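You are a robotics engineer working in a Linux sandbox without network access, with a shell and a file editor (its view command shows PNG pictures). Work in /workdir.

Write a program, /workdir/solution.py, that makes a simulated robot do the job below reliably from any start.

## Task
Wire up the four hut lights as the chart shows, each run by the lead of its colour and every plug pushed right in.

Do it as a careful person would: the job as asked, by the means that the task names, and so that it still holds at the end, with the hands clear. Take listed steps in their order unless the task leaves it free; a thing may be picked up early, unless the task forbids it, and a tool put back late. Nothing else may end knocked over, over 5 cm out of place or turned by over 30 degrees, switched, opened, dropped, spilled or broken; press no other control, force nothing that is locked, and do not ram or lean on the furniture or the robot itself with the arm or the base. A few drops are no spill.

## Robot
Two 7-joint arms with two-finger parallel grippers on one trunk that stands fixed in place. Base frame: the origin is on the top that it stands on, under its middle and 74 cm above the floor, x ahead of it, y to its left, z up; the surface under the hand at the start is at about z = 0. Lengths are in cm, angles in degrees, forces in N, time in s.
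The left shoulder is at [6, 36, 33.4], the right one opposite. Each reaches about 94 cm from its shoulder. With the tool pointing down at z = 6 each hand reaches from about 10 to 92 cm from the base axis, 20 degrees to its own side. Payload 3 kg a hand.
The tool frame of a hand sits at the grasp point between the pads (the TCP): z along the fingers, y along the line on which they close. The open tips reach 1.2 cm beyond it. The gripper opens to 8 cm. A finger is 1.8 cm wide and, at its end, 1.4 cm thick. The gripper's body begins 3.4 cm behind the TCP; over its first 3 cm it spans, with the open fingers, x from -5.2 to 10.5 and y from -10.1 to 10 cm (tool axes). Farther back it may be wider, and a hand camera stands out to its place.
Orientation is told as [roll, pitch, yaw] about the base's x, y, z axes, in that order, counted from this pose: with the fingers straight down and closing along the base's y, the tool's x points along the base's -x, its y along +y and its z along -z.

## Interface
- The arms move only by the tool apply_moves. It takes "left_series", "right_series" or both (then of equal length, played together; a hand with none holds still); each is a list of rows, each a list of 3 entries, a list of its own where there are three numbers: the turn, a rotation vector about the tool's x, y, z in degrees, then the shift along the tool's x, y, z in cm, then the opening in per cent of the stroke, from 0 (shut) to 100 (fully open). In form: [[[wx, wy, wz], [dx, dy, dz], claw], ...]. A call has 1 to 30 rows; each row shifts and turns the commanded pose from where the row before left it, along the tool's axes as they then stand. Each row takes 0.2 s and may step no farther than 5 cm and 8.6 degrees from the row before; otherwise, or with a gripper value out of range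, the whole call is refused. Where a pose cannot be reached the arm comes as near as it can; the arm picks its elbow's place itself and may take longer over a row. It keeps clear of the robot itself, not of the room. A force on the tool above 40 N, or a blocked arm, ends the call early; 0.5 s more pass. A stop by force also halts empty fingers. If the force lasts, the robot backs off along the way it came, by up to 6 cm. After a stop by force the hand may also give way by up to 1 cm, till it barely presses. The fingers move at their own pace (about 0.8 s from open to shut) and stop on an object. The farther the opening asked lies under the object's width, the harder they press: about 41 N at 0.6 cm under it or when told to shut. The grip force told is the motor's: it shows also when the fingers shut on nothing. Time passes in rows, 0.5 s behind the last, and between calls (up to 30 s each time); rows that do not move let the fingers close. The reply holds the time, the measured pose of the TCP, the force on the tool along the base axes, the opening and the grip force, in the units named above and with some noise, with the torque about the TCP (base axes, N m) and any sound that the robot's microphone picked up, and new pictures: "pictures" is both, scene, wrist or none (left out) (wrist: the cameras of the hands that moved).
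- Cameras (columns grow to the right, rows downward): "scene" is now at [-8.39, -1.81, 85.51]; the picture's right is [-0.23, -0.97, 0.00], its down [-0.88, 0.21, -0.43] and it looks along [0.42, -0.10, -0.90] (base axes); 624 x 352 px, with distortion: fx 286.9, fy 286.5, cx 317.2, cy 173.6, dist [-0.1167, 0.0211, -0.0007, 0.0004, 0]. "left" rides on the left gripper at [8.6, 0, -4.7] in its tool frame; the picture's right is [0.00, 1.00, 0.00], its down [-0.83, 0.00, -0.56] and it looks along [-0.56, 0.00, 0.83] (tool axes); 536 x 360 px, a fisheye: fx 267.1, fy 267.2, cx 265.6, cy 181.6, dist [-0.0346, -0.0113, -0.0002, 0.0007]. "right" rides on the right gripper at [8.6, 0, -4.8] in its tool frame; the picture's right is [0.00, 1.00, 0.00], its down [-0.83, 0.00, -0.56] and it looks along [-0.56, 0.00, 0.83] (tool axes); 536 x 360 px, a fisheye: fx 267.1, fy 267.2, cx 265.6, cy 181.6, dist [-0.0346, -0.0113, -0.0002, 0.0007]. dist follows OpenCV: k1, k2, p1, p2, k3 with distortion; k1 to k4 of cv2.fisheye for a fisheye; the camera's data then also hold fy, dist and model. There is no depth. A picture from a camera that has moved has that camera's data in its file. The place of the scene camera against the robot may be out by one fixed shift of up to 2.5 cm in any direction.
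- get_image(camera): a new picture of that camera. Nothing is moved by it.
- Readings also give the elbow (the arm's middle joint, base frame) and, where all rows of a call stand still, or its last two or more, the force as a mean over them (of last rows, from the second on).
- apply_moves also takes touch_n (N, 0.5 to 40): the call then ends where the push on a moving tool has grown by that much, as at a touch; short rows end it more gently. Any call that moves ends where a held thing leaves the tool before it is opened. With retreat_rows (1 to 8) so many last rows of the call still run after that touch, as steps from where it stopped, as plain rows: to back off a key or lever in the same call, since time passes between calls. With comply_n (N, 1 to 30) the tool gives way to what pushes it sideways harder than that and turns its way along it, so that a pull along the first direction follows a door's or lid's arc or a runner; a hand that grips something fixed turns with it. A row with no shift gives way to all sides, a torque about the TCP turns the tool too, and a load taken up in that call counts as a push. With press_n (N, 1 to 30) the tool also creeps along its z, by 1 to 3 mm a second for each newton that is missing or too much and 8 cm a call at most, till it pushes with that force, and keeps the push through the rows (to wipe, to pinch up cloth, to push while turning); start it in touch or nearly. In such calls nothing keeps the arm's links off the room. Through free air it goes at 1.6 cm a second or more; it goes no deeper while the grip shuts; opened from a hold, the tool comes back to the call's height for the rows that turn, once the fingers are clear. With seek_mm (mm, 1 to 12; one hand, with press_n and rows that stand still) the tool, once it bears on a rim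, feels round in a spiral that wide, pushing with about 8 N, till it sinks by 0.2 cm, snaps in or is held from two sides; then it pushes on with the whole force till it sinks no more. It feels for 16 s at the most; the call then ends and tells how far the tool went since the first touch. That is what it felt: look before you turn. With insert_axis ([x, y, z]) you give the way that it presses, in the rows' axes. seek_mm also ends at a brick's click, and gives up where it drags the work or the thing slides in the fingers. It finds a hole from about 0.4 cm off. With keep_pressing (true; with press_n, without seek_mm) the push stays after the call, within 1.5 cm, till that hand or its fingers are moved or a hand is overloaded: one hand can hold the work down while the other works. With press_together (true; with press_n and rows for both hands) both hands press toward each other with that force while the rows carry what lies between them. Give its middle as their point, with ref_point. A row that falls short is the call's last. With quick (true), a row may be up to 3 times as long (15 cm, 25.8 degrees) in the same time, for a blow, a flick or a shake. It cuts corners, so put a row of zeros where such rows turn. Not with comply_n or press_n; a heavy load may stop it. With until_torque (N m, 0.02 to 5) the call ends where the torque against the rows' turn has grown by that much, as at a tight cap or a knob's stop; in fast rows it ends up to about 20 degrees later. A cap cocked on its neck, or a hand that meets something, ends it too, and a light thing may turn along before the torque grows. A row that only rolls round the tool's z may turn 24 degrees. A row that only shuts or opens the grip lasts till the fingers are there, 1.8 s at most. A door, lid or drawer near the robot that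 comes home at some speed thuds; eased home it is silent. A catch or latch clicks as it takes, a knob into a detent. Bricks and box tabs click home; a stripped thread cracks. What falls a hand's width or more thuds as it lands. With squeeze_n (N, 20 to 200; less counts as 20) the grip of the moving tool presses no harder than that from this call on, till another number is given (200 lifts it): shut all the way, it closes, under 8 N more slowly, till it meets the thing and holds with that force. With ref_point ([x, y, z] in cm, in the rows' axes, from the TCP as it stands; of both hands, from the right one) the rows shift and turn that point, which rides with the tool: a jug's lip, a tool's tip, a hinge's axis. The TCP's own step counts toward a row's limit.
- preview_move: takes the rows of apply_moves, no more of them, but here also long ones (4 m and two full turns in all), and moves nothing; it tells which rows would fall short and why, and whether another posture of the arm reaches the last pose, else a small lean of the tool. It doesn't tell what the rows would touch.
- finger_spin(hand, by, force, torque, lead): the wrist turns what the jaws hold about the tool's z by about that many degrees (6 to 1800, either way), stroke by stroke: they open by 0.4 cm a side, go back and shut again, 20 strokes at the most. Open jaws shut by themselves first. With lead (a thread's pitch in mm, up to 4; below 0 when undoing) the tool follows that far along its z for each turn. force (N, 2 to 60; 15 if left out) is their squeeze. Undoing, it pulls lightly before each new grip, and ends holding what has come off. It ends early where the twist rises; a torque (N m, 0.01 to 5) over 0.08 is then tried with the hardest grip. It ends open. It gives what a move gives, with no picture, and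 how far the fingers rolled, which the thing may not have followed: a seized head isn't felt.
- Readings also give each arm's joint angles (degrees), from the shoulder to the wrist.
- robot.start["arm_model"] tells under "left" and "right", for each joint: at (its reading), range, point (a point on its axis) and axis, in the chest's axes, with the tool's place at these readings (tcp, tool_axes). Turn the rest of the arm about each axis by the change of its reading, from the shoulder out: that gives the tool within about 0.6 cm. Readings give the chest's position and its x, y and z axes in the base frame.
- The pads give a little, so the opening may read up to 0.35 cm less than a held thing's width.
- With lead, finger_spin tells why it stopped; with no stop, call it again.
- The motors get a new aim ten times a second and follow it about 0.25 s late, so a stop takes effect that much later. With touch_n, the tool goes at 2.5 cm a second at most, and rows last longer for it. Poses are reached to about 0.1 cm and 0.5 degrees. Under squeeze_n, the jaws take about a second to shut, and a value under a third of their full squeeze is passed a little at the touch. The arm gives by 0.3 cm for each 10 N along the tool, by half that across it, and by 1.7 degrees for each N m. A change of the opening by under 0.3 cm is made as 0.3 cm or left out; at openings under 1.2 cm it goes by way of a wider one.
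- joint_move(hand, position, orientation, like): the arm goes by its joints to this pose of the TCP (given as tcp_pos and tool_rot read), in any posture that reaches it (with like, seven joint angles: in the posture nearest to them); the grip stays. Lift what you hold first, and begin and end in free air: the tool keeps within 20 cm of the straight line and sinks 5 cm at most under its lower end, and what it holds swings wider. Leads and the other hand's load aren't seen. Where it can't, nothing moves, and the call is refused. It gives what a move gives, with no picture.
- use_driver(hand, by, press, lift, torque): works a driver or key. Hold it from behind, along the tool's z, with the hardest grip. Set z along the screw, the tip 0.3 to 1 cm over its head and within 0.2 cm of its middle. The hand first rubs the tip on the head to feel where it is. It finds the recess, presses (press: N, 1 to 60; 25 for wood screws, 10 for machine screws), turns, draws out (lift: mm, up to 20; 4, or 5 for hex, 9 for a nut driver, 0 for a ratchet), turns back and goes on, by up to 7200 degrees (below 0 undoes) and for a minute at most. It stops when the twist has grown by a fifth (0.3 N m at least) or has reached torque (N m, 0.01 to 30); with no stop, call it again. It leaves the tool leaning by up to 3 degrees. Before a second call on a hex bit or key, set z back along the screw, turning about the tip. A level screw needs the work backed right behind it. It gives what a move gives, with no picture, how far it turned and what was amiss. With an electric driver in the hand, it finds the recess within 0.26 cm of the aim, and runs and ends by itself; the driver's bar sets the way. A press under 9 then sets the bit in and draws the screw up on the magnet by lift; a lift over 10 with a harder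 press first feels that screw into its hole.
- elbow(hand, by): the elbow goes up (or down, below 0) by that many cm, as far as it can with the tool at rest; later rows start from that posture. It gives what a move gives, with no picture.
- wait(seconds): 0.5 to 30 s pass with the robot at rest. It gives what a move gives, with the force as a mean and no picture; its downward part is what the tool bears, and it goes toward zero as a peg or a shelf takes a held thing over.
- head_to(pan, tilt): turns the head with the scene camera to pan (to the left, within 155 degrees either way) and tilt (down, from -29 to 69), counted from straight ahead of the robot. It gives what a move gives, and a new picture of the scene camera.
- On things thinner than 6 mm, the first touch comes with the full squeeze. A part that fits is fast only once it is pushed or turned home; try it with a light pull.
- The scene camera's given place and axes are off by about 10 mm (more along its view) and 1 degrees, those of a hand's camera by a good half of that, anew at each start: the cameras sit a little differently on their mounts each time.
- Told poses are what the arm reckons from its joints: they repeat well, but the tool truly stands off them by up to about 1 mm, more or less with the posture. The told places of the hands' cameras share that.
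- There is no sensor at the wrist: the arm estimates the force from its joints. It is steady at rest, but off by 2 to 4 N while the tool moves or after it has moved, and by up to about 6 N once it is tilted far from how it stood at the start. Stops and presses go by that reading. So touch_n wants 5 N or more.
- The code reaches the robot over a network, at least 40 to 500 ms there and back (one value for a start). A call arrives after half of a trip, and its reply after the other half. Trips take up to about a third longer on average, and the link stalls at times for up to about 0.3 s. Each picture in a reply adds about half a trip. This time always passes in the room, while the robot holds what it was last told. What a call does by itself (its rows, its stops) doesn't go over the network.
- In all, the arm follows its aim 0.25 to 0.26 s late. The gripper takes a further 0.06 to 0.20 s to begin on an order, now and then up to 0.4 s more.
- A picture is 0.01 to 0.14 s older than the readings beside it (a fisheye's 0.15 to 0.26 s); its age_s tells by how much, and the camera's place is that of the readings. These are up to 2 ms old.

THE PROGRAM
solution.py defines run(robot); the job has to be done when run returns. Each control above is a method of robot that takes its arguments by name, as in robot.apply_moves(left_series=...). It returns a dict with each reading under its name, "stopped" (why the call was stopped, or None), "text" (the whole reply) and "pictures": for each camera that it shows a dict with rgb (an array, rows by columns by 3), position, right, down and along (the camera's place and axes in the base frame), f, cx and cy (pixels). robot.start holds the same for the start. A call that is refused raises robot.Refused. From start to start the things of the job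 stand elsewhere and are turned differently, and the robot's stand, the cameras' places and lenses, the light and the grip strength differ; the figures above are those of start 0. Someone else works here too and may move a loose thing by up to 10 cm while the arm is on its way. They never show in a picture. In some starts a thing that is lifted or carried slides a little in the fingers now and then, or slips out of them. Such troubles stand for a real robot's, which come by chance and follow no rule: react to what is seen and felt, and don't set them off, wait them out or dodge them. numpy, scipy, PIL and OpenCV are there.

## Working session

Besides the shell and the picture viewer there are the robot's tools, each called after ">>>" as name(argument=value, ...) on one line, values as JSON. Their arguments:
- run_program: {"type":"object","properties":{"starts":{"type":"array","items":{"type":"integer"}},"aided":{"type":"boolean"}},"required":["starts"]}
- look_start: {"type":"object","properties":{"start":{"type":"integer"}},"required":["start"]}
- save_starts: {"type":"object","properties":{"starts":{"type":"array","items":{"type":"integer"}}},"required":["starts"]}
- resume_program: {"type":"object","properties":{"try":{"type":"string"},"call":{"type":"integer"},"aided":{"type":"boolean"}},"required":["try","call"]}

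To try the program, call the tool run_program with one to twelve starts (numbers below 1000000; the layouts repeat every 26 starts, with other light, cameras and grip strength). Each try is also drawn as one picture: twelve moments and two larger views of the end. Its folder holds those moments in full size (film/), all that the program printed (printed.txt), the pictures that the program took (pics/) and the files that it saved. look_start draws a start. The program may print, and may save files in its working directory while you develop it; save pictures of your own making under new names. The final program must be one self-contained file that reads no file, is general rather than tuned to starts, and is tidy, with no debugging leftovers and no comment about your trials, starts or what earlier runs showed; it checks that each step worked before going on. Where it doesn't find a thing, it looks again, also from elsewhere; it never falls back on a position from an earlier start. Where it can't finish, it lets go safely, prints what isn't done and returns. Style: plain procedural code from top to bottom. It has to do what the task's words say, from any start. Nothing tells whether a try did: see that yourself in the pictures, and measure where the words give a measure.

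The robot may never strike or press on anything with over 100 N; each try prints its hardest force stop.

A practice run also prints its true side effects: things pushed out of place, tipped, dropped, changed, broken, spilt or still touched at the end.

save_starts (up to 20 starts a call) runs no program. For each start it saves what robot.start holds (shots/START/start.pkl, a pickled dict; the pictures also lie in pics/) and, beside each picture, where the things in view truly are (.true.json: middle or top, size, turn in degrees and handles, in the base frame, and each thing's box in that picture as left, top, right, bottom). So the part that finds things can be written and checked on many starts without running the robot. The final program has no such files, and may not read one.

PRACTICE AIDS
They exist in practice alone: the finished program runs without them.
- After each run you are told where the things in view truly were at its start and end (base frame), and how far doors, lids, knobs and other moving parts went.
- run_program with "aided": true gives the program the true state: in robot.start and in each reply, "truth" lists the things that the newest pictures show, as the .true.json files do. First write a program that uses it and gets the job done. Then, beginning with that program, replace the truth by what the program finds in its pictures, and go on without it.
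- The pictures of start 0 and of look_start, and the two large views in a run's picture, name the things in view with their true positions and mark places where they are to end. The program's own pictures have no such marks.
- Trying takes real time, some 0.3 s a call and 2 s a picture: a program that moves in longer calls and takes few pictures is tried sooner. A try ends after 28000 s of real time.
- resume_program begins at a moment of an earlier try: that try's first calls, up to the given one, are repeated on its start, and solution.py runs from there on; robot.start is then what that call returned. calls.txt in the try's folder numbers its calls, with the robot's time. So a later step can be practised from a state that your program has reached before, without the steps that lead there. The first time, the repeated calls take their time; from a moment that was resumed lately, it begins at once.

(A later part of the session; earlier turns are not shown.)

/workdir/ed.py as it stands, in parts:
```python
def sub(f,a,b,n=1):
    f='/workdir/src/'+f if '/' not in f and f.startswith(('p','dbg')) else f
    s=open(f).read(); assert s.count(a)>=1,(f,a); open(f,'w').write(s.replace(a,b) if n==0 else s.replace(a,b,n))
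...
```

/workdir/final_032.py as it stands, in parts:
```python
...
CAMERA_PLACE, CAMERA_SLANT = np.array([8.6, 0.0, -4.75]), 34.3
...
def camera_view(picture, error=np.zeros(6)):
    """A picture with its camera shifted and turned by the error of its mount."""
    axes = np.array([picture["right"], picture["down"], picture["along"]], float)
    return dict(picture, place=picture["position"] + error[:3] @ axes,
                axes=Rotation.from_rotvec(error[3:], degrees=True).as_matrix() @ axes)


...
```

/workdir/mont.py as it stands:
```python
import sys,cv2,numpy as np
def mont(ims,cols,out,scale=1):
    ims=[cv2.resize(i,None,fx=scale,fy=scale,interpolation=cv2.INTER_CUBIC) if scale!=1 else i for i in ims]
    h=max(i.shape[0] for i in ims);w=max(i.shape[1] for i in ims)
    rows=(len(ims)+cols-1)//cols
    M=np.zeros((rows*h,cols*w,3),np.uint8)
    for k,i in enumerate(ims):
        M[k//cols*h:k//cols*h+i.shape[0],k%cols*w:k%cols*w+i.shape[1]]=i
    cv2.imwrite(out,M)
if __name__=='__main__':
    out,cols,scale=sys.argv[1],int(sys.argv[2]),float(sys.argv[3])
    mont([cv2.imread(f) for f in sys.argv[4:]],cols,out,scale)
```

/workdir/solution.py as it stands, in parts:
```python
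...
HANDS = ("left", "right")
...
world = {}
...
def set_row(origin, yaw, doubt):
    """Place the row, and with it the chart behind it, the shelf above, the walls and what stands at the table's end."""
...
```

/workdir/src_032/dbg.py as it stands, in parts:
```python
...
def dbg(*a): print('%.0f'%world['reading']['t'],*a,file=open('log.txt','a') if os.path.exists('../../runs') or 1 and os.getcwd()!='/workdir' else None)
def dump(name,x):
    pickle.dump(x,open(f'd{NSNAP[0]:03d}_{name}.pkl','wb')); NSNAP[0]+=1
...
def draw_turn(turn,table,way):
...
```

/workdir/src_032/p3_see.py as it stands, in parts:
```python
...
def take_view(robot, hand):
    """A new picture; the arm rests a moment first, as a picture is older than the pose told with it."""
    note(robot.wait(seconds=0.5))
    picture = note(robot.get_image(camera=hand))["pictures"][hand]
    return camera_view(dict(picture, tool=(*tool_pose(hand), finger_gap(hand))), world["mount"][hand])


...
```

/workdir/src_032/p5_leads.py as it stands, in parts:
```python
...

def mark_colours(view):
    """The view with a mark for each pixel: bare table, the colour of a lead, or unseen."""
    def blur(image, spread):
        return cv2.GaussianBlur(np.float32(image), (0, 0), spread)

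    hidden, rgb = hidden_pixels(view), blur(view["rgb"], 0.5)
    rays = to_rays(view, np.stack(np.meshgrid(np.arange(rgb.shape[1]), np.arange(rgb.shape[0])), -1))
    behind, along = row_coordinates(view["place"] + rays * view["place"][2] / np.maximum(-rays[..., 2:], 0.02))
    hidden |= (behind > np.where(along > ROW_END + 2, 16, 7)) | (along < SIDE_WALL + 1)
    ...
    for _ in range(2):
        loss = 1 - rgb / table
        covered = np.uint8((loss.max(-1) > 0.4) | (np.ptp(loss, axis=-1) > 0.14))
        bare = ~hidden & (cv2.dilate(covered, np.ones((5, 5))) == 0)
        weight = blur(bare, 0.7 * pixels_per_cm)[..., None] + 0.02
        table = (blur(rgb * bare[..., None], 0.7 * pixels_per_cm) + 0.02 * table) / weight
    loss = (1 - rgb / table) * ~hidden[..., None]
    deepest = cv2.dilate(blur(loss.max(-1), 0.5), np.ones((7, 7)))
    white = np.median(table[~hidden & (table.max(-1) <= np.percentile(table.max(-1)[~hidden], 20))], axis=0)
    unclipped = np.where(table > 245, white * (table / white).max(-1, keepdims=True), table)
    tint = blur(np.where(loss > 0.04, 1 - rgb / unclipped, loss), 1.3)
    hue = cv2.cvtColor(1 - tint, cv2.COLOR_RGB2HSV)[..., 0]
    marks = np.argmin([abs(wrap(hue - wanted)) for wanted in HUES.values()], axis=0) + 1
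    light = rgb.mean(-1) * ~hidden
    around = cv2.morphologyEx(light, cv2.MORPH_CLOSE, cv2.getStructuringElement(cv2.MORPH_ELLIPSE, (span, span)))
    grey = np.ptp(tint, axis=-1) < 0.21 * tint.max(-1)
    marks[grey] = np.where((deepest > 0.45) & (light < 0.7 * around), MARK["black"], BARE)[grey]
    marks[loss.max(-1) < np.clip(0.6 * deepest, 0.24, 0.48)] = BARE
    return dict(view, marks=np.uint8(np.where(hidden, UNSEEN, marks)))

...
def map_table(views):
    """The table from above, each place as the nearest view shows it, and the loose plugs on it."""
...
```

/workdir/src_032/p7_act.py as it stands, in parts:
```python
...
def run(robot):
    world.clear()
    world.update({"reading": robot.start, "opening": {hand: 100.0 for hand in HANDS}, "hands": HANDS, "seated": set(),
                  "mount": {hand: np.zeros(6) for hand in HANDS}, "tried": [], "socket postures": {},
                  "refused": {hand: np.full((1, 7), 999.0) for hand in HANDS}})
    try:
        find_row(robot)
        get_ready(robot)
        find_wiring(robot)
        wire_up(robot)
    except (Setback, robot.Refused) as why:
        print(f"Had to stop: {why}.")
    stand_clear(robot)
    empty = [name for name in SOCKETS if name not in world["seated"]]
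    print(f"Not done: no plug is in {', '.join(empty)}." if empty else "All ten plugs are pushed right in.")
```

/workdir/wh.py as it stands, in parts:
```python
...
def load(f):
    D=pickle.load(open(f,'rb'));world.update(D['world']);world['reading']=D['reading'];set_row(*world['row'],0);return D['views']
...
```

```bash
cd /workdir && cat ed.py && cat > /tmp/e.py <<'E'
from ed import sub
sub('src/p5_leads.py','''    white = np.median(table[~hidden & (table.max(-1) <= np.percentile(table.max(-1)[~hidden], 20))], axis=0)
    unclipped = np.where(table > 245, white * (table / white).max(-1, keepdims=True), table)
    tint = blur(np.where(loss > 0.04, 1 - rgb / unclipped, loss), 1.3)
''','''    world["white"][view["hand"]] += table[bare & (table.max(-1) < 240)].sum(0)
    tint = blur(tint_of(rgb, table, world["white"][view["hand"]]) * ~hidden[..., None], 1.3)
''')
sub('src/p5_leads.py','''def mark_colours(view):''','''def tint_of(rgb, table, white):
    """The share of each colour that a pixel lacks against the table; as near to grey as it may be where overexposed."""
    tint = 1 - rgb / np.where(table > 245, np.float32(white * (table / white).max(-1, keepdims=True)), table)
    return np.where(rgb > 243, tint.min(-1, keepdims=True), tint)


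def mark_colours(view):''')
sub('src/p3_see.py','''dict(picture, tool=''','''dict(picture, hand=hand, tool=''')
sub('src/p7_act.py','''                  "refused": {hand: np.full((1, 7), 999.0) for hand in HANDS}})''','''                  "refused": {hand: np.full((1, 7), 999.0) for hand in HANDS},
                  "white": {hand: np.ones(3) for hand in HANDS}})''')
E
PYTHONPATH=. python /tmp/e.py && cat > mc.py <<'E'
# re-mark all saved turns with the present code; save maps + plugs, to compare with the stored ones
import sys,glob,pickle,os
exec(open('/workdir/solution.py').read())
exec(open('/workdir/src/dbg.py').read())
tag=sys.argv[1];os.makedirs('/tmp/mc/'+tag,exist_ok=True)
for d in sorted(sum((glob.glob('runs/'+a) for a in sys.argv[3:]),[])):
    W={h:np.ones(3) for h in HANDS}
    for f in sorted(glob.glob(d+'/turn*.pkl'))[::int(sys.argv[2])]:
        D=pickle.load(open(f,'rb'));world.update(D['world']);world['reading']=D['reading'];set_row(*world['row'],0);world['white']=W
        t=map_table([mark_colours(dict(v,hand=world['hands'][0])) for v in D['views']]);n=int(f[-6:-4])
        o='/tmp/mc/%s/%s_%02d'%(tag,d[5:],n)
        cv2.imwrite(o+'.png',draw_turn(n,t,None))
        pickle.dump({'marks':t['marks'],'plugs':[{k:v for k,v in p.items() if k!='view'} for p in t['plugs']],'row':world['row']},open(o+'.pkl','wb'))
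E
sh fin.sh && time python mc.py new 3 '033_start52006' && python mont.py v/a.png 3 0.6 /tmp/mc/new/033_start52006_*.png
```

```text
def sub(f,a,b,n=1):
    f='/workdir/src/'+f if '/' not in f and f.startswith(('p','dbg')) else f
    s=open(f).read(); assert s.count(a)>=1,(f,a); open(f,'w').write(s.replace(a,b) if n==0 else s.replace(a,b,n))
def between(f,a,b,new):
    f='/workdir/src/'+f
    s=open(f).read(); i=s.index(a); j=s.index(b,i) if b else len(s); open(f,'w').write(s[:i]+new+s[j:])
real	0m12.057s
user	0m11.795s
sys	0m0.393s
```

View /workdir/v/a.png

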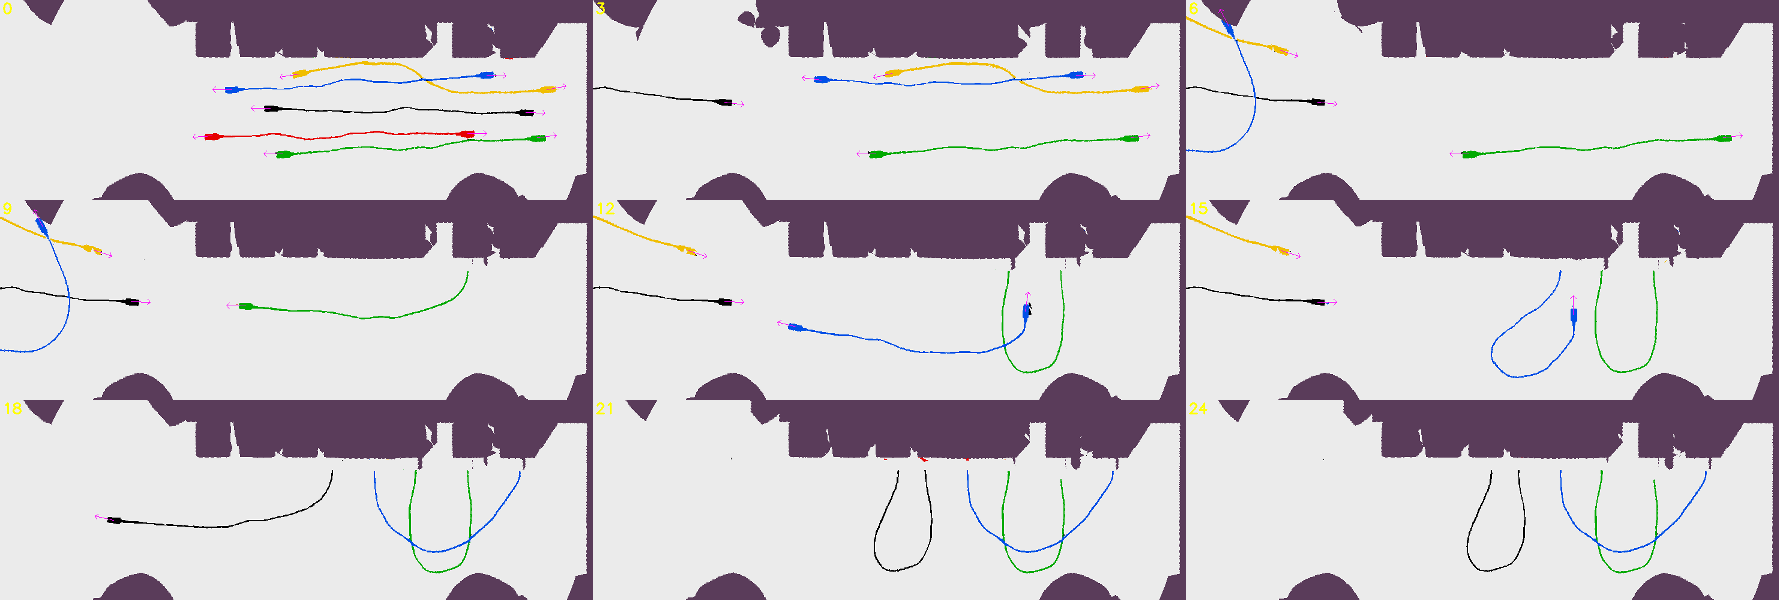

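```bash
cd /workdir && sed "s#/workdir/solution.py#/workdir/final_032.py#" mc.py > mc_old.py && export OMP_NUM_THREADS=1 OPENBLAS_NUM_THREADS=1 && (timeout 560 python mc_old.py old 2 '03[013]_*' '027_*' & timeout 560 python mc.py new 2 '03[013]_*' '027_*'; wait); ls /tmp/mc/old | wc -l; ls /tmp/mc/new | wc -l
```

```text
458
466
```

```bash
cd /workdir && cat > mcc.py <<'E'
import sys,glob,pickle,numpy as np,os
a,b=sys.argv[1:3];R=[];n=0
for f in sorted(glob.glob('/tmp/mc/%s/*.pkl'%a)):
    g=f.replace('/'+a+'/','/'+b+'/')
    if not os.path.exists(g): continue
    A,B=pickle.load(open(f,'rb')),pickle.load(open(g,'rb'));n+=1
    d=(A['marks']!=B['marks']).sum()
    def un(P,Q): return ['%s %s y%.0f f%.2f t%.2f'%(p['colour'],p['middle'][:2].round(1),p['yaw'],p['fit'],p['tail']) for p in P if not any(q['colour']==p['colour'] and np.linalg.norm(p['middle']-q['middle'])<0.25 and abs((p['yaw']-q['yaw']+180)%360-180)<12 for q in Q)]
    u,v=un(A['plugs'],B['plugs']),un(B['plugs'],A['plugs'])
    if u or v or d>500: print(os.path.basename(f)[:-4],d,'OLD',u,'NEW',v)
print(n)
E
python mcc.py old new
```

```text
033_start52006_00 3443 OLD ['black [28.3  7.8] y89 f0.83 t0.04'] NEW ['black [28.3  8.1] y89 f0.95 t0.25']
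033_start52006_02 2532 OLD ['red [38.2 19.8] y96 f0.74 t0.25', 'red [38.4 16.9] y-88 f0.70 t0.25'] NEW []
033_start52006_04 2118 OLD ['red [ 38.1 -44.1] y-96 f0.81 t0.25', 'red [38.5  8.7] y-71 f0.58 t0.25', 'yellow [37.2  2.3] y59 f0.62 t0.25'] NEW ['yellow [37.3  2.3] y31 f0.81 t0.13']
033_start52006_06 3586 OLD ['red [38.  19.7] y93 f0.74 t0.25', 'red [38.2 12.8] y-94 f0.74 t0.25'] NEW []
033_start52006_08 2025 OLD ['red [38.2 12. ] y-91 f0.88 t0.14'] NEW []
033_start52006_10 4590 OLD ['yellow [38.  20.7] y89 f0.79 t0.25', 'blue [45.2 55.3] y-141 f0.57 t0.12'] NEW ['blue [45.1 55.2] y27 f0.79 t0.25']
033_start52006_12 3214 OLD ['red [38.1 21.8] y81 f0.78 t0.25', 'red [38.3 12.9] y-86 f0.64 t0.25'] NEW []
033_start52006_16 3438 OLD ['red [38.2 18.6] y-78 f0.87 t0.25', 'yellow [38.3 12. ] y-94 f0.71 t0.21'] NEW []
033_start52006_18 3256 OLD ['red [38.1 21.7] y80 f0.78 t0.25', 'red [38.2 11.2] y-88 f0.69 t0.25'] NEW []
033_start52006_20 2466 OLD ['red [38.1 20.9] y91 f0.77 t0.25', 'red [38.3 16.1] y87 f0.75 t0.19', 'yellow [38.1 11.5] y98 f0.77 t0.23', 'yellow [38.5 14.3] y82 f0.55 t0.25'] NEW []
033_start52006_22 4133 OLD ['yellow [ 38.  -32.4] y-114 f0.83 t0.11', 'yellow [38.2 10.8] y-85 f0.64 t0.25'] NEW []
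033_start52006_24 3705 OLD ['red [38.2  8.9] y-78 f0.73 t0.23', 'red [ 38.  -32.4] y-124 f0.91 t0.04', 'yellow [38.5 21.5] y108 f0.60 t0.08'] NEW []
033_start52006_26 2264 OLD ['red [38.1 11.4] y-75 f0.88 t0.25', 'red [38.4 19.6] y79 f0.65 t0.25'] NEW []
229
```

```bash
cd /workdir && cat runs/032_start52003/pics/015_right.json | head -c 900; echo; ls runs/032_start52003/pics/*.png | wc -l; cat > rb.py <<'E'
# rebuild survey maps of a run without log:  rb.py run  run_with_pkl  build
import sys,glob,json,pickle
exec(open(sys.argv[3]).read())
exec(open('/workdir/src/dbg.py').read())
from mont import mont
D=pickle.load(open(sys.argv[2]+'/turn00.pkl','rb'));world.update(D['world']);world['reading']=D['reading'];set_row(*world['row'],0);world['white']={h:np.ones(3) for h in HANDS}
V0=D['views'][0];group=[];ims=[];n=0
for f in sorted(glob.glob(sys.argv[1]+'/pics/*.json'),key=lambda f:int(f.split('/')[-1].split('_')[0])):
    hand=f.split('_')[-1][:-5]
    if hand=='scene': continue
    J=json.load(open(f));rgb=cv2.imread(f[:-4]+'png')[...,::-1].copy()
    p={k:(np.array(v) if isinstance(v,list) else v) for k,v in J.items()};p['rgb']=rgb;p.setdefault('f',p.get('fx'))
    cam=np.array([[0,1,0],[-.826,0,-.5635],[-.5635,0,.826]]);ax=np.array([p['right'],p['down'],p['along']]).T@cam
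    p['tool']=(p['position']-ax@CAMERA_PLACE,ax,2.4);p['hand']=hand;v=camera_view(p,world['mount'][hand])
    if p['position'][2]>24 and p['along'][2]<-0.97: group.append(v)
    else:
        if p['position'][2]<20: print('   hover',f.split('/')[-1],p['tool'][0].round(1))
        group=[]
    if len(group)==4:
        t=map_table([mark_colours(v) for v in group]);group=[]
        print(n,f.split('/')[-1],['%s %s y%.0f f%.2f'%(p['colour'],p['middle'][:2].round(0),p['yaw'],p['fit']) for p in t['plugs'] if p['middle'][0]<37.5 or p['middle'][1]>24 or p['colour'] in sys.argv[4]])
        cv2.imwrite('/tmp/rb%02d.png'%n,draw_turn(n,t,None));n+=1
E
rm -f /tmp/rb*.png; python rb.py runs/032_start52003 runs/033_start52003 final_032.py black | cut -c1-260; python mont.py v/a.png 3 0.6 $(ls /tmp/rb*.png | head -15)
```

```text
{"position": [27.2, -38.24, 31.99], "right": [0.0054, 1.0, -0.0015], "down": [1.0, -0.0054, 0.0022], "along": [0.0022, -0.0015, -1.0], "f": 267.1, "cx": 265.6, "cy": 181.6, "fy": 267.2, "dist": [-0.0346, -0.0113, -0.0002, 0.0007], "model": "fisheye", "age_s": 0.261}
132
   hover 055_left.json [31.  -4.3 16.5]
   hover 059_left.json [ 30.  -10.3  16.5]
0 091_left.json ['red [ 25. -24.] y-87 f0.95', 'red [25. 29.] y93 f0.93', 'yellow [32.  8.] y102 f0.93', 'yellow [ 26. -44.] y-91 f0.92', 'green [29. 16.] y91 f0.93', 'green [ 30. -37.] y-90 f0.92', 'blue [ 37. -41.] y-91 f0.93', 'blue [37. 12.] y88 f0.92', 'b
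   hover 096_left.json [26.2 11.2  6.6]
1 126_left.json ['red [25. 29.] y93 f0.93', 'red [ 25. -24.] y-88 f0.92', 'yellow [ 26. -43.] y-102 f0.92', 'yellow [34. 10.] y82 f0.90', 'green [ 30. -37.] y-89 f0.92', 'green [28. 17.] y78 f0.83', 'blue [ 37. -41.] y-89 f0.93', 'blue [37. 12.] y87 f0.92', 'b
   hover 133_left.json [33.1  9.2  6.6]
2 162_left.json ['red [25. 29.] y88 f0.95', 'red [ 25. -24.] y-92 f0.93', 'yellow [38. 43.] y-102 f0.87', 'green [ 30. -33.] y-90 f0.95', 'green [32. 20.] y80 f0.92', 'blue [ 37. -41.] y-89 f0.95', 'blue [37. 12.] y88 f0.89', 'black [35. 37.] y-102 f0.88']
   hover 169_left.json [25.6 28.   6.6]
3 198_left.json ['red [32. 48.] y-91 f0.95', 'yellow [38. 43.] y-102 f0.87', 'green [ 30. -33.] y-90 f0.93', 'green [32. 20.] y79 f0.87', 'blue [ 37. -41.] y-92 f0.93', 'blue [37. 12.] y86 f0.82', 'black [35. 36.] y-101 f0.90']
   hover 211_right.json [34.2 11.5  6.2]
4 236_right.json ['red [32. 48.] y-93 f0.95', 'yellow [38. 43.] y-98 f0.85', 'green [ 30. -33.] y-91 f0.95', 'green [31. 20.] y83 f0.95', 'blue [ 37. -31.] y-80 f0.93', 'blue [23. 20.] y120 f0.92', 'black [35. 37.] y-90 f0.92']
   hover 249_left.json [25.3 17.4  6.1]
5 274_left.json ['red [32. 48.] y-90 f0.95', 'yellow [38. 43.] y-101 f0.80', 'green [ 30. -33.] y-91 f0.93', 'green [32. 20.] y80 f0.93', 'blue [36. 37.] y-90 f0.92', 'black [35. 37.] y-89 f0.72']
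   hover 287_right.json [30.  17.8  6.1]
6 311_right.json ['red [32. 48.] y-92 f0.95', 'yellow [38. 43.] y-98 f0.93', 'green [ 30. -33.] y-91 f0.95', 'green [23. 20.] y86 f0.93', 'blue [36. 37.] y-89 f0.93', 'black [35. 37.] y-89 f0.90']
   hover 328_left.json [ 29.1 -29.7   5.9]
7 352_left.json ['red [32. 48.] y-90 f0.95', 'yellow [38. 43.] y-103 f0.93', 'green [24. 13.] y89 f0.93', 'blue [36. 37.] y-94 f0.95', 'black [35. 36.] y-84 f0.64']
   hover 361_right.json [23.9 11.4  6.4]
8 388_right.json ['red [32. 48.] y-91 f0.93', 'yellow [38. 43.] y-99 f0.95', 'blue [36. 37.] y-90 f0.93', 'black [35. 37.] y-90 f0.93']
   hover 397_left.json [36.7 55.5  6.2]
9 424_left.json ['red [32. 48.] y-96 f0.87', 'yellow [38. 43.] y-103 f0.88', 'blue [28. 36.] y78 f0.95', 'blue [34.  9.] y73 f0.93', 'black [31. 36.] y72 f0.95', 'black [35.  5.] y62 f0.92']
   hover 428_left.json [33.8 37.5  6.1]
10 453_left.json ['red [32. 48.] y-91 f0.93', 'yellow [38. 43.] y-102 f0.93', 'blue [28. 37.] y31 f0.93', 'blue [37. 44.] y72 f0.88', 'black [36. 40.] y-81 f0.83']
   hover 461_left.json [36.4 39.9  6.5]
11 485_left.json ['red [32. 48.] y-90 f0.93', 'yellow [38. 43.] y-102 f0.88', 'blue [35. 44.] y95 f0.95', 'blue [28. 37.] y30 f0.92']
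   hover 498_right.json [27.  36.1  6.4]
12 525_right.json ['red [32. 48.] y-91 f0.93', 'yellow [38. 43.] y-98 f0.93', 'blue [33. 32.] y80 f0.95']
   hover 531_right.json [30.9 30.2  6. ]
13 561_right.json ['red [32. 48.] y-87 f0.95', 'yellow [38. 43.] y-98 f0.85']
   hover 574_left.json [38.5 44.5  6.4]
14 601_left.json ['red [32. 48.] y-89 f0.92', 'yellow [31. 36.] y79 f0.93']
   hover 614_right.json [29.1 33.9  6. ]
15 640_right.json ['red [32. 48.] y-86 f0.93']
   hover 652_left.json [32.1 50.   6.3]
16 679_left.json ['red [23. 28.] y89 f0.95']
   hover 692_right.json [24.4 25.2  5.9]
17 727_right.json ['red [23. 27.] y90 f0.95']
   hover 733_right.json [23.4 24.2  6. ]
18 758_right.json []
19 770_right.json []
20 782_right.json []
21 794_right.json []
22 807_right.json []
23 819_right.json []
```

View /workdir/v/a.png

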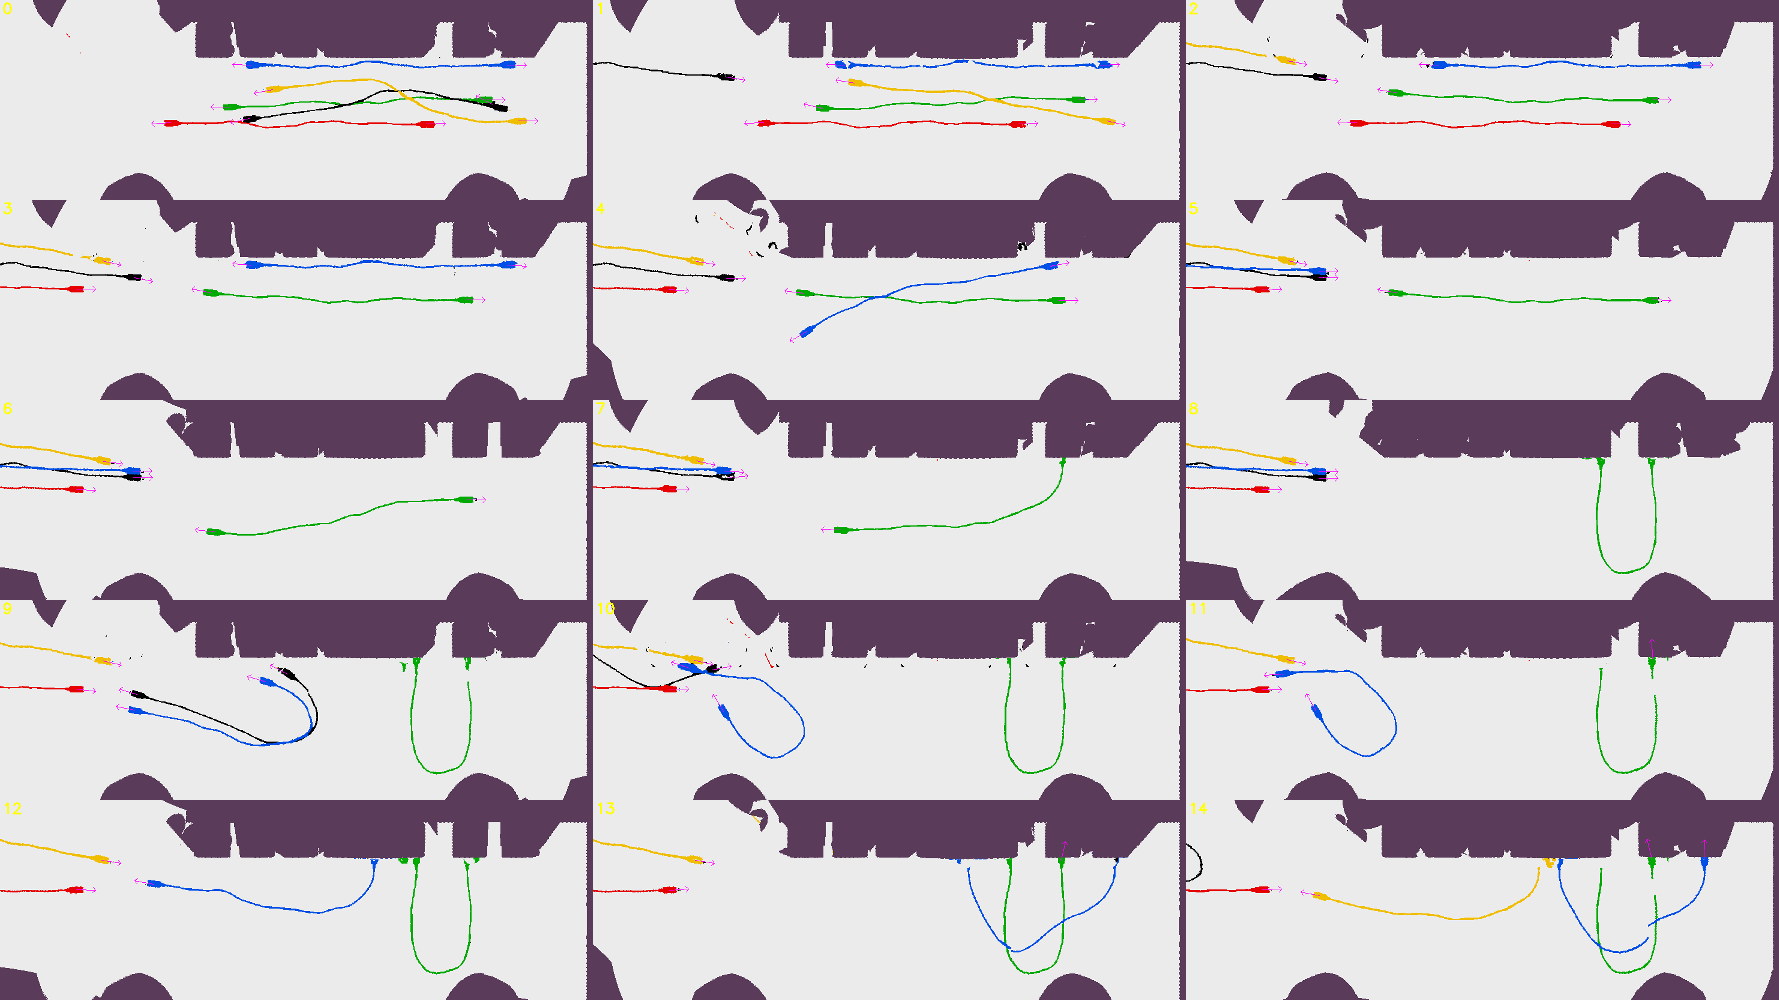

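```bash
cd /workdir && rm -f /tmp/rb*.png; python rb.py runs/032_start52002 runs/033_start52002 final_032.py blue | cut -c1-200 | tail -38; python mont.py v/a.png 4 0.45 $(ls /tmp/rb*.png | head -24)
```

```text
   hover 244_right.json [32.4 20.9  6.2]
5 269_right.json ['red [38. 49.] y-89 f0.93', 'yellow [40. 43.] y-105 f0.93', 'green [27. 23.] y60 f0.93', 'green [ 32. -28.] y-99 f0.93', 'black [29. 37.] y-102 f0.93']
   hover 282_left.json [ 29.8 -25.2   5.9]
6 306_left.json ['red [38. 49.] y-88 f0.95', 'yellow [40. 43.] y-110 f0.82', 'green [27. 13.] y78 f0.86', 'black [29. 37.] y-102 f0.93']
   hover 315_right.json [26.9 11.5  6.4]
7 341_right.json ['red [38. 49.] y-87 f0.92', 'yellow [40. 43.] y-111 f0.89', 'black [29. 37.] y-97 f0.92']
   hover 350_left.json [40.3 44.6  6.4]
8 377_left.json ['red [37. 49.] y-93 f0.92', 'yellow [35. 36.] y71 f0.92', 'black [29. 37.] y-102 f0.95']
   hover 391_right.json [33.  33.9  6. ]
9 418_right.json ['red [36. 49.] y-93 f0.92', 'black [29. 37.] y-102 f0.95']
   hover 430_left.json [36.4 50.5  6.4]
10 457_left.json ['red [28. 29.] y80 f0.95', 'black [28. 35.] y-96 f0.90']
   hover 464_left.json [27.8 26.   5.9]
11 491_left.json ['black [28. 35.] y-102 f0.85']
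   hover 497_left.json [28.  36.4  6.4]
12 525_left.json ['blue [39. 64.] y7 f0.95', 'blue [17. 57.] y95 f0.92', 'black [26. 42.] y78 f0.81']
   hover 538_right.json [26.1 40.5  6.6]
13 555_right.json ['blue [16. 57.] y101 f0.93', 'blue [38. 64.] y3 f0.92', 'black [26. 42.] y88 f1.00']
   hover 562_right.json [25.8 40.4  6.6]
14 588_right.json ['blue [21. 15.] y117 f0.93', 'blue [40. 26.] y-3 f0.86']
   hover 592_right.json [21.9 13.3  6.4]
15 616_right.json ['blue [41. 26.] y-16 f0.87']
16 650_left.json ['blue [39. 24.] y-117 f0.52']
   hover 658_right.json [27.3 10.5  6.3]
17 679_right.json ['yellow [29. 11.] y-12 f0.91', 'blue [39. 25.] y-4 f0.86']
   hover 691_left.json [26.1 13.   6. ]
18 717_left.json ['blue [38. 25.] y1 f0.83']
   hover 724_left.json [35.4 26.3  6. ]
19 739_left.json ['blue [39. 24.] y46 f0.93']
   hover 747_left.json [33.2  6.   6.3]
20 783_left.json ['blue [35.  8.] y87 f0.97', 'blue [ 32. -13.] y-135 f0.57']
   hover 793_right.json [34.4  7.   6.6]
21 811_right.json []
22 823_right.json []
23 835_right.json []
24 848_right.json []
25 860_right.json []
26 872_right.json []
```

View /workdir/v/a.png

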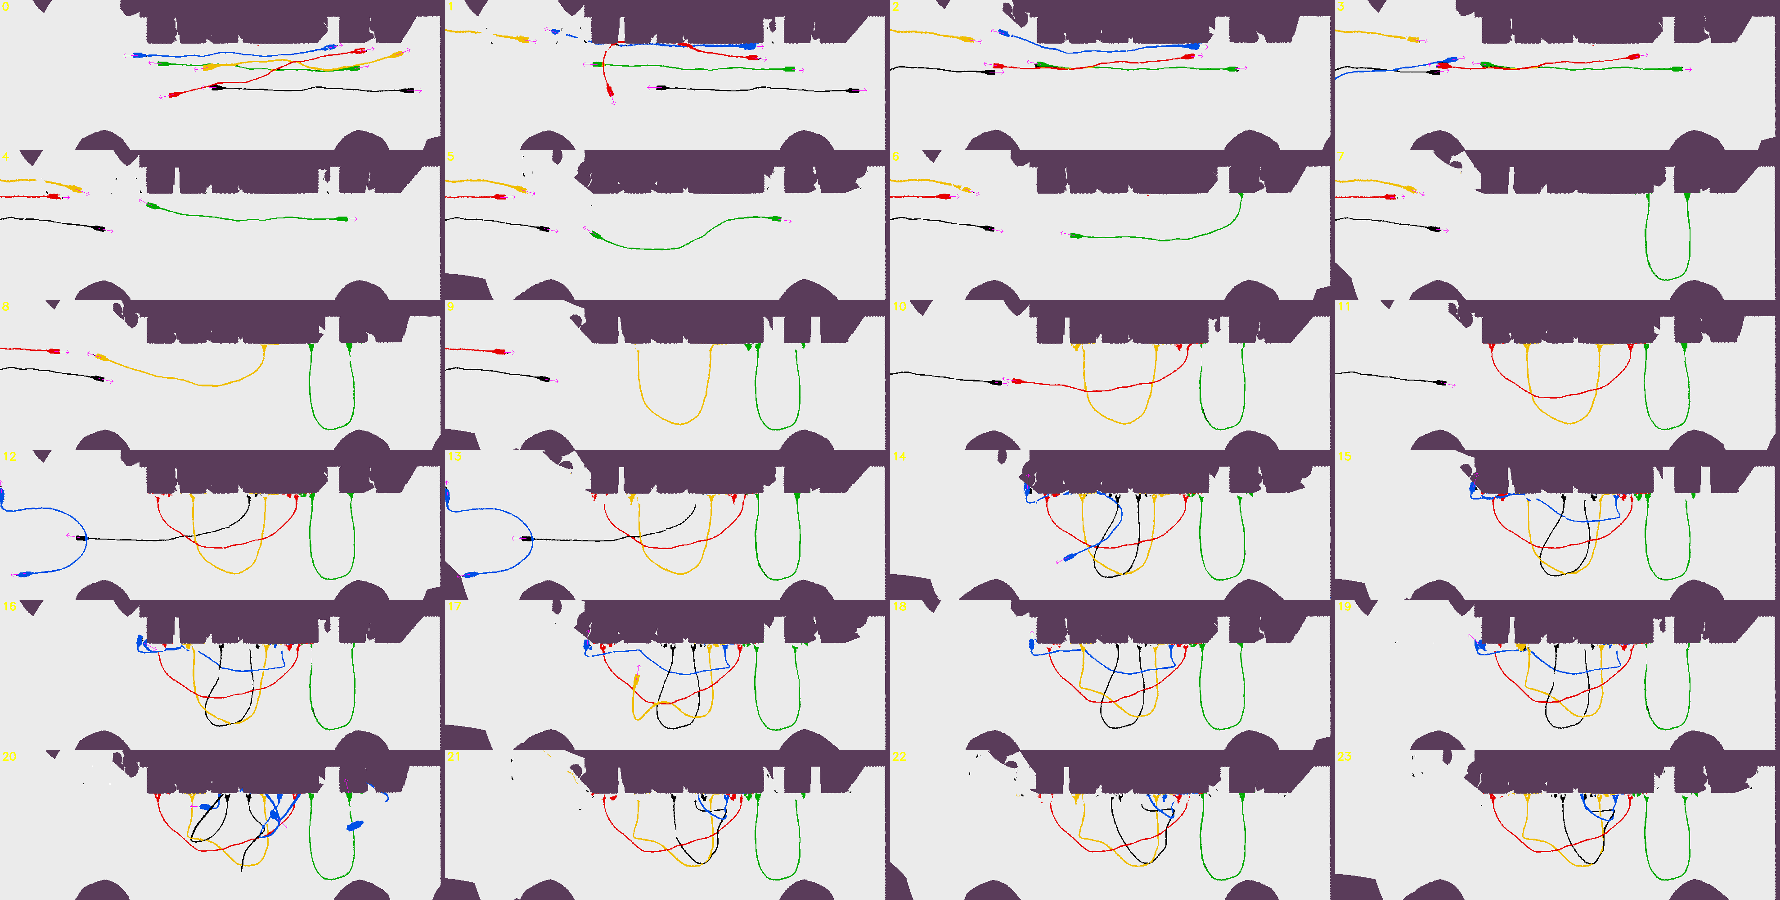

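```bash
cd /workdir && sed -n 95,355p src/p1_kin.py
```

```text
    tool = origins[:, 6, None] + gripper[:, :3] @ axes[:, 6].transpose(0, 2, 1)
    return np.concatenate([arm, tool], 1), np.concatenate([ARM_BALLS[:, 4], gripper[:, 3]])


# ---------------------------------------------------------------- room to move

# Balls that wrap the trunk: its foot, the plate on that, and the pole that leans back.
TRUNK_BALLS = np.array([(0, 0, 2, 6.5), (4, 0, 9.5, 4.0), (-5, 0, 9.5, 6.0)]
                       + [(-0.17 * (z - 10), 0, z, 3.5) for z in range(10, 90, 5)])
POSTS = np.vstack([TRUNK_BALLS] + [np.c_[SHOULDER[hand] + ARM_BALLS[:3, 1:4], ARM_BALLS[:3, 4]] for hand in HANDS])

# How far one arm keeps off each ball of the other arm's base.
BASE_MARGINS = 4.0, 3.5, 2.5, 0.0, 1.5, 1.5


def block(middle, yaw, size):
    """An upright box as an obstacle."""
    return np.array([*middle, yaw, *np.asarray(size) / 2], float)


def box_distance(points, boxes):
    """Distance from each point to the nearest of these boxes; below zero inside."""
    axes = turn_about(2, np.radians(-boxes[:, 3]))
    local = np.float32(axes) @ np.float32(points).reshape(-1, 3).T - np.float32(axes @ boxes[:, :3, None])
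    outside = abs(local) - np.float32(boxes[:, 4:, None])
    distances = np.sqrt((np.maximum(outside, 0) ** 2).sum(1)) + np.minimum(outside.max(1), 0)
    return distances.min(0).reshape(points.shape[:-1])


def ball_distance(middles, radii, others, other_radii):
    """For each posture, the least gap between two sets of balls."""
    middles, others = np.float32(middles), np.float32(others)
    square = ((middles ** 2).sum(-1)[..., None, :] + (others ** 2).sum(-1)[..., None]
              - 2 * others @ np.swapaxes(middles, -1, -2))
    return ((np.sqrt(abs(square)) - np.float32(other_radii)[:, None]).min(-2) - radii).min(-1)


def hand_room(position, axes, gap, things=()):
    """How far the gripper at this pose stays off the row, the walls, the robot's fixed parts and these things."""
    balls = hand_balls(gap)
    middles, radii = position + balls[:, :3] @ axes.T, balls[:, 3]
    return min((box_distance(middles, np.vstack([world["blocks"], *things])) - radii).min(),
               ball_distance(middles, radii, POSTS[:, :3], POSTS[:, 3]) - 1.5)


def clearances(hand, postures, gap, other_posture):
    """For each posture the gaps left: gripper to the room and the table, then the arm's with their margins."""
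    postures = np.atleast_2d(postures)
    middles, radii = arm_balls(hand, postures, gap)
    other, other_radii = arm_balls(OTHER[hand], other_posture, 8.0)
    other_radii += np.r_[BASE_MARGINS, np.full(len(other_radii) - FIXED_BALLS, 4.0)]
    count = len(ARM_BALLS)
    room = box_distance(middles[:, FIXED_BALLS:], world["blocks"]) - radii[FIXED_BALLS:]
    far, far_radii = middles[:, WRIST_BALLS:], radii[WRIST_BALLS:]
    return np.stack([
        room[:, count - FIXED_BALLS:].min(1),
        (middles[:, count:, 2] - radii[count:]).min(1),
        room[:, :count - FIXED_BALLS].min(1) - 2.0,
        ball_distance(middles, radii, TRUNK_BALLS[:, :3], TRUNK_BALLS[:, 3]) - 2.5,
        ball_distance(far, far_radii, middles[:, :FIXED_BALLS + 2], radii[:FIXED_BALLS + 2]) - 3.0,
        ball_distance(middles[:, FIXED_BALLS:], radii[FIXED_BALLS:], other[0], other_radii),
        (np.minimum(postures - JOINT_MIN, JOINT_MAX - postures).min(1) - 1.5) / 2.5,
        np.linalg.norm(postures[:, None] - world["refused"][hand], axis=-1).min(1) / 5 - 4], 1)


def good_postures(hand, poses, gap):
    """Postures at the first pose that also serve the later ones, each with a cost that grows near obstacles."""
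    start = last = postures_for(hand, *poses[0])
    cost = np.zeros(len(start))
    for k, pose in enumerate(poses):
        if k and len(start):
            there = postures_for(hand, *pose)
            if not len(there):
                return start[:0], cost[:0]
            apart = np.linalg.norm(last[:, None] - there, axis=-1)
            keep = apart.min(1) < 25 + 6 * np.linalg.norm(pose[0] - poses[k - 1][0])
            start, cost, last = start[keep], cost[keep], there[apart.argmin(1)[keep]]
        if not len(start):
            break
        gaps = clearances(hand, last, gap, PARK[OTHER[hand]])[:, 2:]
        keep = gaps.min(1) > 0
        start, cost, last = start[keep], np.maximum(cost, np.exp(-gaps / 2).sum(1))[keep], last[keep]
    return start, cost + np.maximum(abs(start[:, 2]) - 50, 0) / 80 + np.maximum(15 - start[:, 5], 0) / 40


def off_line(points, corners):
    """How far each point lies from the line through these corners."""
    legs, offsets = np.diff(corners, axis=0), points[:, None] - corners[:-1]
    shares = np.clip((offsets * legs).sum(-1) / ((legs ** 2).sum(-1) + 1e-6), 0, 1)
    return np.linalg.norm(offsets - shares[..., None] * legs, axis=-1).min(1)


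def bend_path(path, shortfall):
    """Bend a path between its ends, so that it is short and lacks no room."""
    count, path, pull = len(path) - 2, path.copy(), 0.02
    chain = pull * np.kron(2 * np.eye(count) - np.eye(count, k=1) - np.eye(count, k=-1), np.eye(7))
    for _ in range(18):
        nudged = path[1:-1] + np.vstack([np.zeros(7), np.eye(7) * 0.2])[:, None]
        tries = 2 * np.maximum(shortfall(nudged.reshape(-1, 7)), 0).reshape(8, count, -1)
        if tries[0].max() < 1.0:
            break
        slope = ((tries[1:] - tries[0]) / 0.2).transpose(1, 0, 2)
        normal = block_diag(*(slope @ slope.transpose(0, 2, 1) + 0.01 * np.eye(7))) + chain
        downhill = (slope @ tries[0][..., None])[..., 0] - pull * np.diff(path, 2, axis=0)
        step = np.linalg.solve(normal, downhill.ravel()).reshape(count, 7)
        path[1:-1] = np.clip(path[1:-1] - step / max(1, abs(step).max() / 12), JOINT_MIN + 1, JOINT_MAX - 1)
    return path


def sweep(start, end):
    """Postures close together on the straight way between two."""
    return np.linspace(start, end, int(abs(end - start).max() / 3) + 3)


def corner_cuts(path, allowed):
    """The postures of a path at which the arm has to change its course; None where even a step isn't allowed."""
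    route, i = [], 0
    while i < len(path) - 1:
        j = i
        while j < len(path) - 1 and allowed(sweep(path[i], path[j + 1])):
            j += 1
        if j == i:
            return None
        route.append(path[j])
        i = j
    return route


def lacking(hand, ends, gap, other_posture, height):
    """A measure of how far postures fall short of room to travel in; near an end that has little, less is asked."""
    def room(postures):
        return clearances(hand, postures, gap, other_posture) - [2.0, height, 2.0, 1.5, 1.0, 3.0, 0, 0]

    def lack(postures, spare, rise):
        away = np.linalg.norm(postures[:, None] - ends, axis=-1)
        return np.minimum((at_ends - 0.3 + rise * away[..., None]).min(1), spare) - room(postures)

    at_ends = room(ends)
    return lack


def tool_places(hand, postures):
    return link_frames(hand, postures)[1][:, 6]


def plan_path(hand, corners, gap, other_posture):
    """The postures to pass on a clear way from the first corner to the last, or None."""
    def allowed(postures):
        tool = tool_places(hand, postures)
        return (off_line(tool, tool[[0, -1]]).max() < 12 and tool[:, 2].min() > min(tool[0, 2], tool[-1, 2]) - 3
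                and lack(postures, 0.0, 0.02).max() < 0)

    lack = lacking(hand, corners[[0, -1]], gap, other_posture, 7.0)
    along = np.r_[0, np.cumsum(abs(np.diff(corners, axis=0)).max(1) + 1e-6)]
    span = np.linalg.norm(np.diff(tool_places(hand, corners[[0, -1]]), axis=0))
    shares = np.linspace(0, along[-1], int(max(along[-1] / 12, span / 4)) + 3)
    path = np.stack([np.interp(shares, along, corners[:, j]) for j in range(7)], 1)
    for _ in range(2):
        path = bend_path(path, lambda postures: lack(postures, 1.5, 0.1))
        route = corner_cuts(path, allowed)
        if route or lack(path, 0.0, 0.02).max() > 0:
            return route
        path = (np.repeat(path, 2, axis=0)[1:] + np.repeat(path, 2, axis=0)[:-1]) / 2
    return None


def raised(hand, posture):
    """A posture near this one with the hand turned as it is, but well above the table and before the row."""
    axes, origins = link_frames(hand, posture)
    behind, along = row_coordinates(origins[0, 6])
    aim = on_row(min(behind, -9), along, np.clip(origins[0, 6, 2], 22, 40))

    def misses(other):
        turned, moved = link_frames(hand, other)
        return np.r_[moved[0, 6] - aim, 6 * (turned - axes)[0, 6].ravel(), 0.04 * (other - posture)]

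    low, high = JOINT_MIN + 6, JOINT_MAX - 6
    return least_squares(misses, np.clip(posture, low, high), bounds=(low - 1, high + 1), max_nfev=8).x


def plan_travel(hand, start, goals, costs, gap, other_posture, effort=8):
    """A route for the empty hand to one of the goal postures, the cheapest and nearest first; None if there is none."""
    picks = []
    for i in np.argsort(costs + np.linalg.norm(goals - start, axis=1) / 250):
        if len(picks) < 4 and all(abs(goals[i] - goal).max() > 25 for goal in picks):
            picks.append(goals[i])
    chance = np.random.default_rng(0)
    for attempt in range(effort):
        for goal in picks:
            corners = np.linspace(start, goal, 4)
            if attempt % 2:
                corners[1:3] = [raised(hand, start), raised(hand, goal)]
            corners[1:3] += attempt // 2 / 5 * chance.normal(0, 1, 7) * [30, 15, 30, 15, 50, 40, 50]
            route = plan_path(hand, np.clip(corners, JOINT_MIN, JOINT_MAX), gap, other_posture)
            if route:
                return route
    return None


def carrying_room(hand, postures):
    """The clearances that are to spare while a lead is carried."""
    gaps = clearances(hand, postures.reshape(-1, 7), 1.4, PARK[OTHER[hand]]) - [2.2, 4.0, 1.5, 1.0, 0.3, 2.0, 0, 0]
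    return gaps.reshape(*postures.shape[:-1], -1)


def carrying_postures(hand, point, side, axes, leash):
    """Postures with the hand near this point of a track and about so turned, and what their straying costs."""
    anchor, length, held_end, _ = leash
    postures, costs = [np.zeros((0, 7))], [np.zeros(0)]
    outward = unit((point - SHOULDER[hand]) * [1, 1, 0])
    leans = Rotation.from_rotvec([tuck * np.cross(UP, outward) + roll * outward
                                  for tuck in (0, 15, 30, -15) for roll in (0, -18, 18)], degrees=True).as_matrix()
    for aside, height, lean in itertools.product((0, -4, 4), (7, 11, 15), leans):
        place = point + aside * side + height * UP
        behind, along = row_coordinates(place)
        slack = length - np.linalg.norm(place + lean @ axes @ held_end - anchor)
        if behind < max(along - ROW_END - 4, 0) - 4 and slack > 0:
            postures.append(postures_for(hand, place, lean @ axes, 8.0))
            costs.append(np.full(len(postures[-1]), abs(aside) / 20 + abs(height - 10) / 40 + 1 - lean[2, 2]))
    return np.vstack(postures), np.concatenate(costs)


def plan_carry(hand, starts, goals, leash):
    """The cheapest postures that lead from one of the starts to one of the goals along a track, low over the table."""
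    ends = np.array([postures[costs.argmin()] for postures, costs in (starts, goals)])
    axes, (first, last) = link_frames(hand, ends)[0][:, 6], tool_places(hand, ends)
    track = [point for point in leash[3] if (point - first)[1] * (last - point)[1] > 0]
    corners = np.array([first, *track, last]) * [1, 1, 0]
    lengths = np.r_[0, np.cumsum(np.linalg.norm(np.diff(corners, axis=0), axis=1) + 1e-6)]
    turn = Rotation.from_matrix(axes[1] @ axes[0].T)
    shares = np.linspace(0, 1, int(max(lengths[-1] / 7, turn.magnitude() / 0.3)) + 3)
    points = np.stack([np.interp(shares * lengths[-1], lengths, corners[:, j]) for j in range(3)], 1)
    sides = unit(np.cross(UP, np.gradient(points, axis=0) + 1e-6))
    paths, totals = starts[0][:, None], starts[1]
    for k in range(1, len(shares)):
        at_goal, turned = k == len(shares) - 1, (turn ** shares[k]).as_matrix() @ axes[0]
        postures, costs = goals if at_goal else carrying_postures(hand, points[k], sides[k], turned, leash)
        steps = cdist(paths[:, -1], postures)
        sums = totals[:, None] + np.where(steps < 55, (steps / 60) ** 2, np.inf)
        costs = costs + sums.min(0)
        best = [i for i in np.argsort(costs)[:400] if costs[i] < np.inf]
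        if not best:
            return None
        paths = np.hstack([paths[sums.argmin(0)[best]], postures[best, None]])
        before, between, after = carrying_room(hand, np.linspace(paths[:, -2], paths[:, -1], 3))
        keep = (between > np.minimum(np.minimum(before, after), 0) - 0.5).all(1) & ((after > 0).all(1) | at_goal)
        paths, totals = paths[keep], (costs[best] + 0.2 * np.exp(-abs(after) / 1.5).sum(1))[keep]
        if not keep.any():
            return None
    return paths[totals.argmin()]


def carrying_route(hand, path):
    """The path of a carried lead, with only those stops that keep it on its track and clear of things."""
    def allowed(postures):
        room = carrying_room(hand, postures)
        return (np.ptp(cdist(postures[[0, -1]], path).argmin(1)) < 2
                or ((room > np.minimum(room[[0, -1]].min(0), 0) - 0.3).all()
                    and off_line(tool_places(hand, postures), tool_places(hand, path)).max() < 3))

    return corner_cuts(path, allowed)
```

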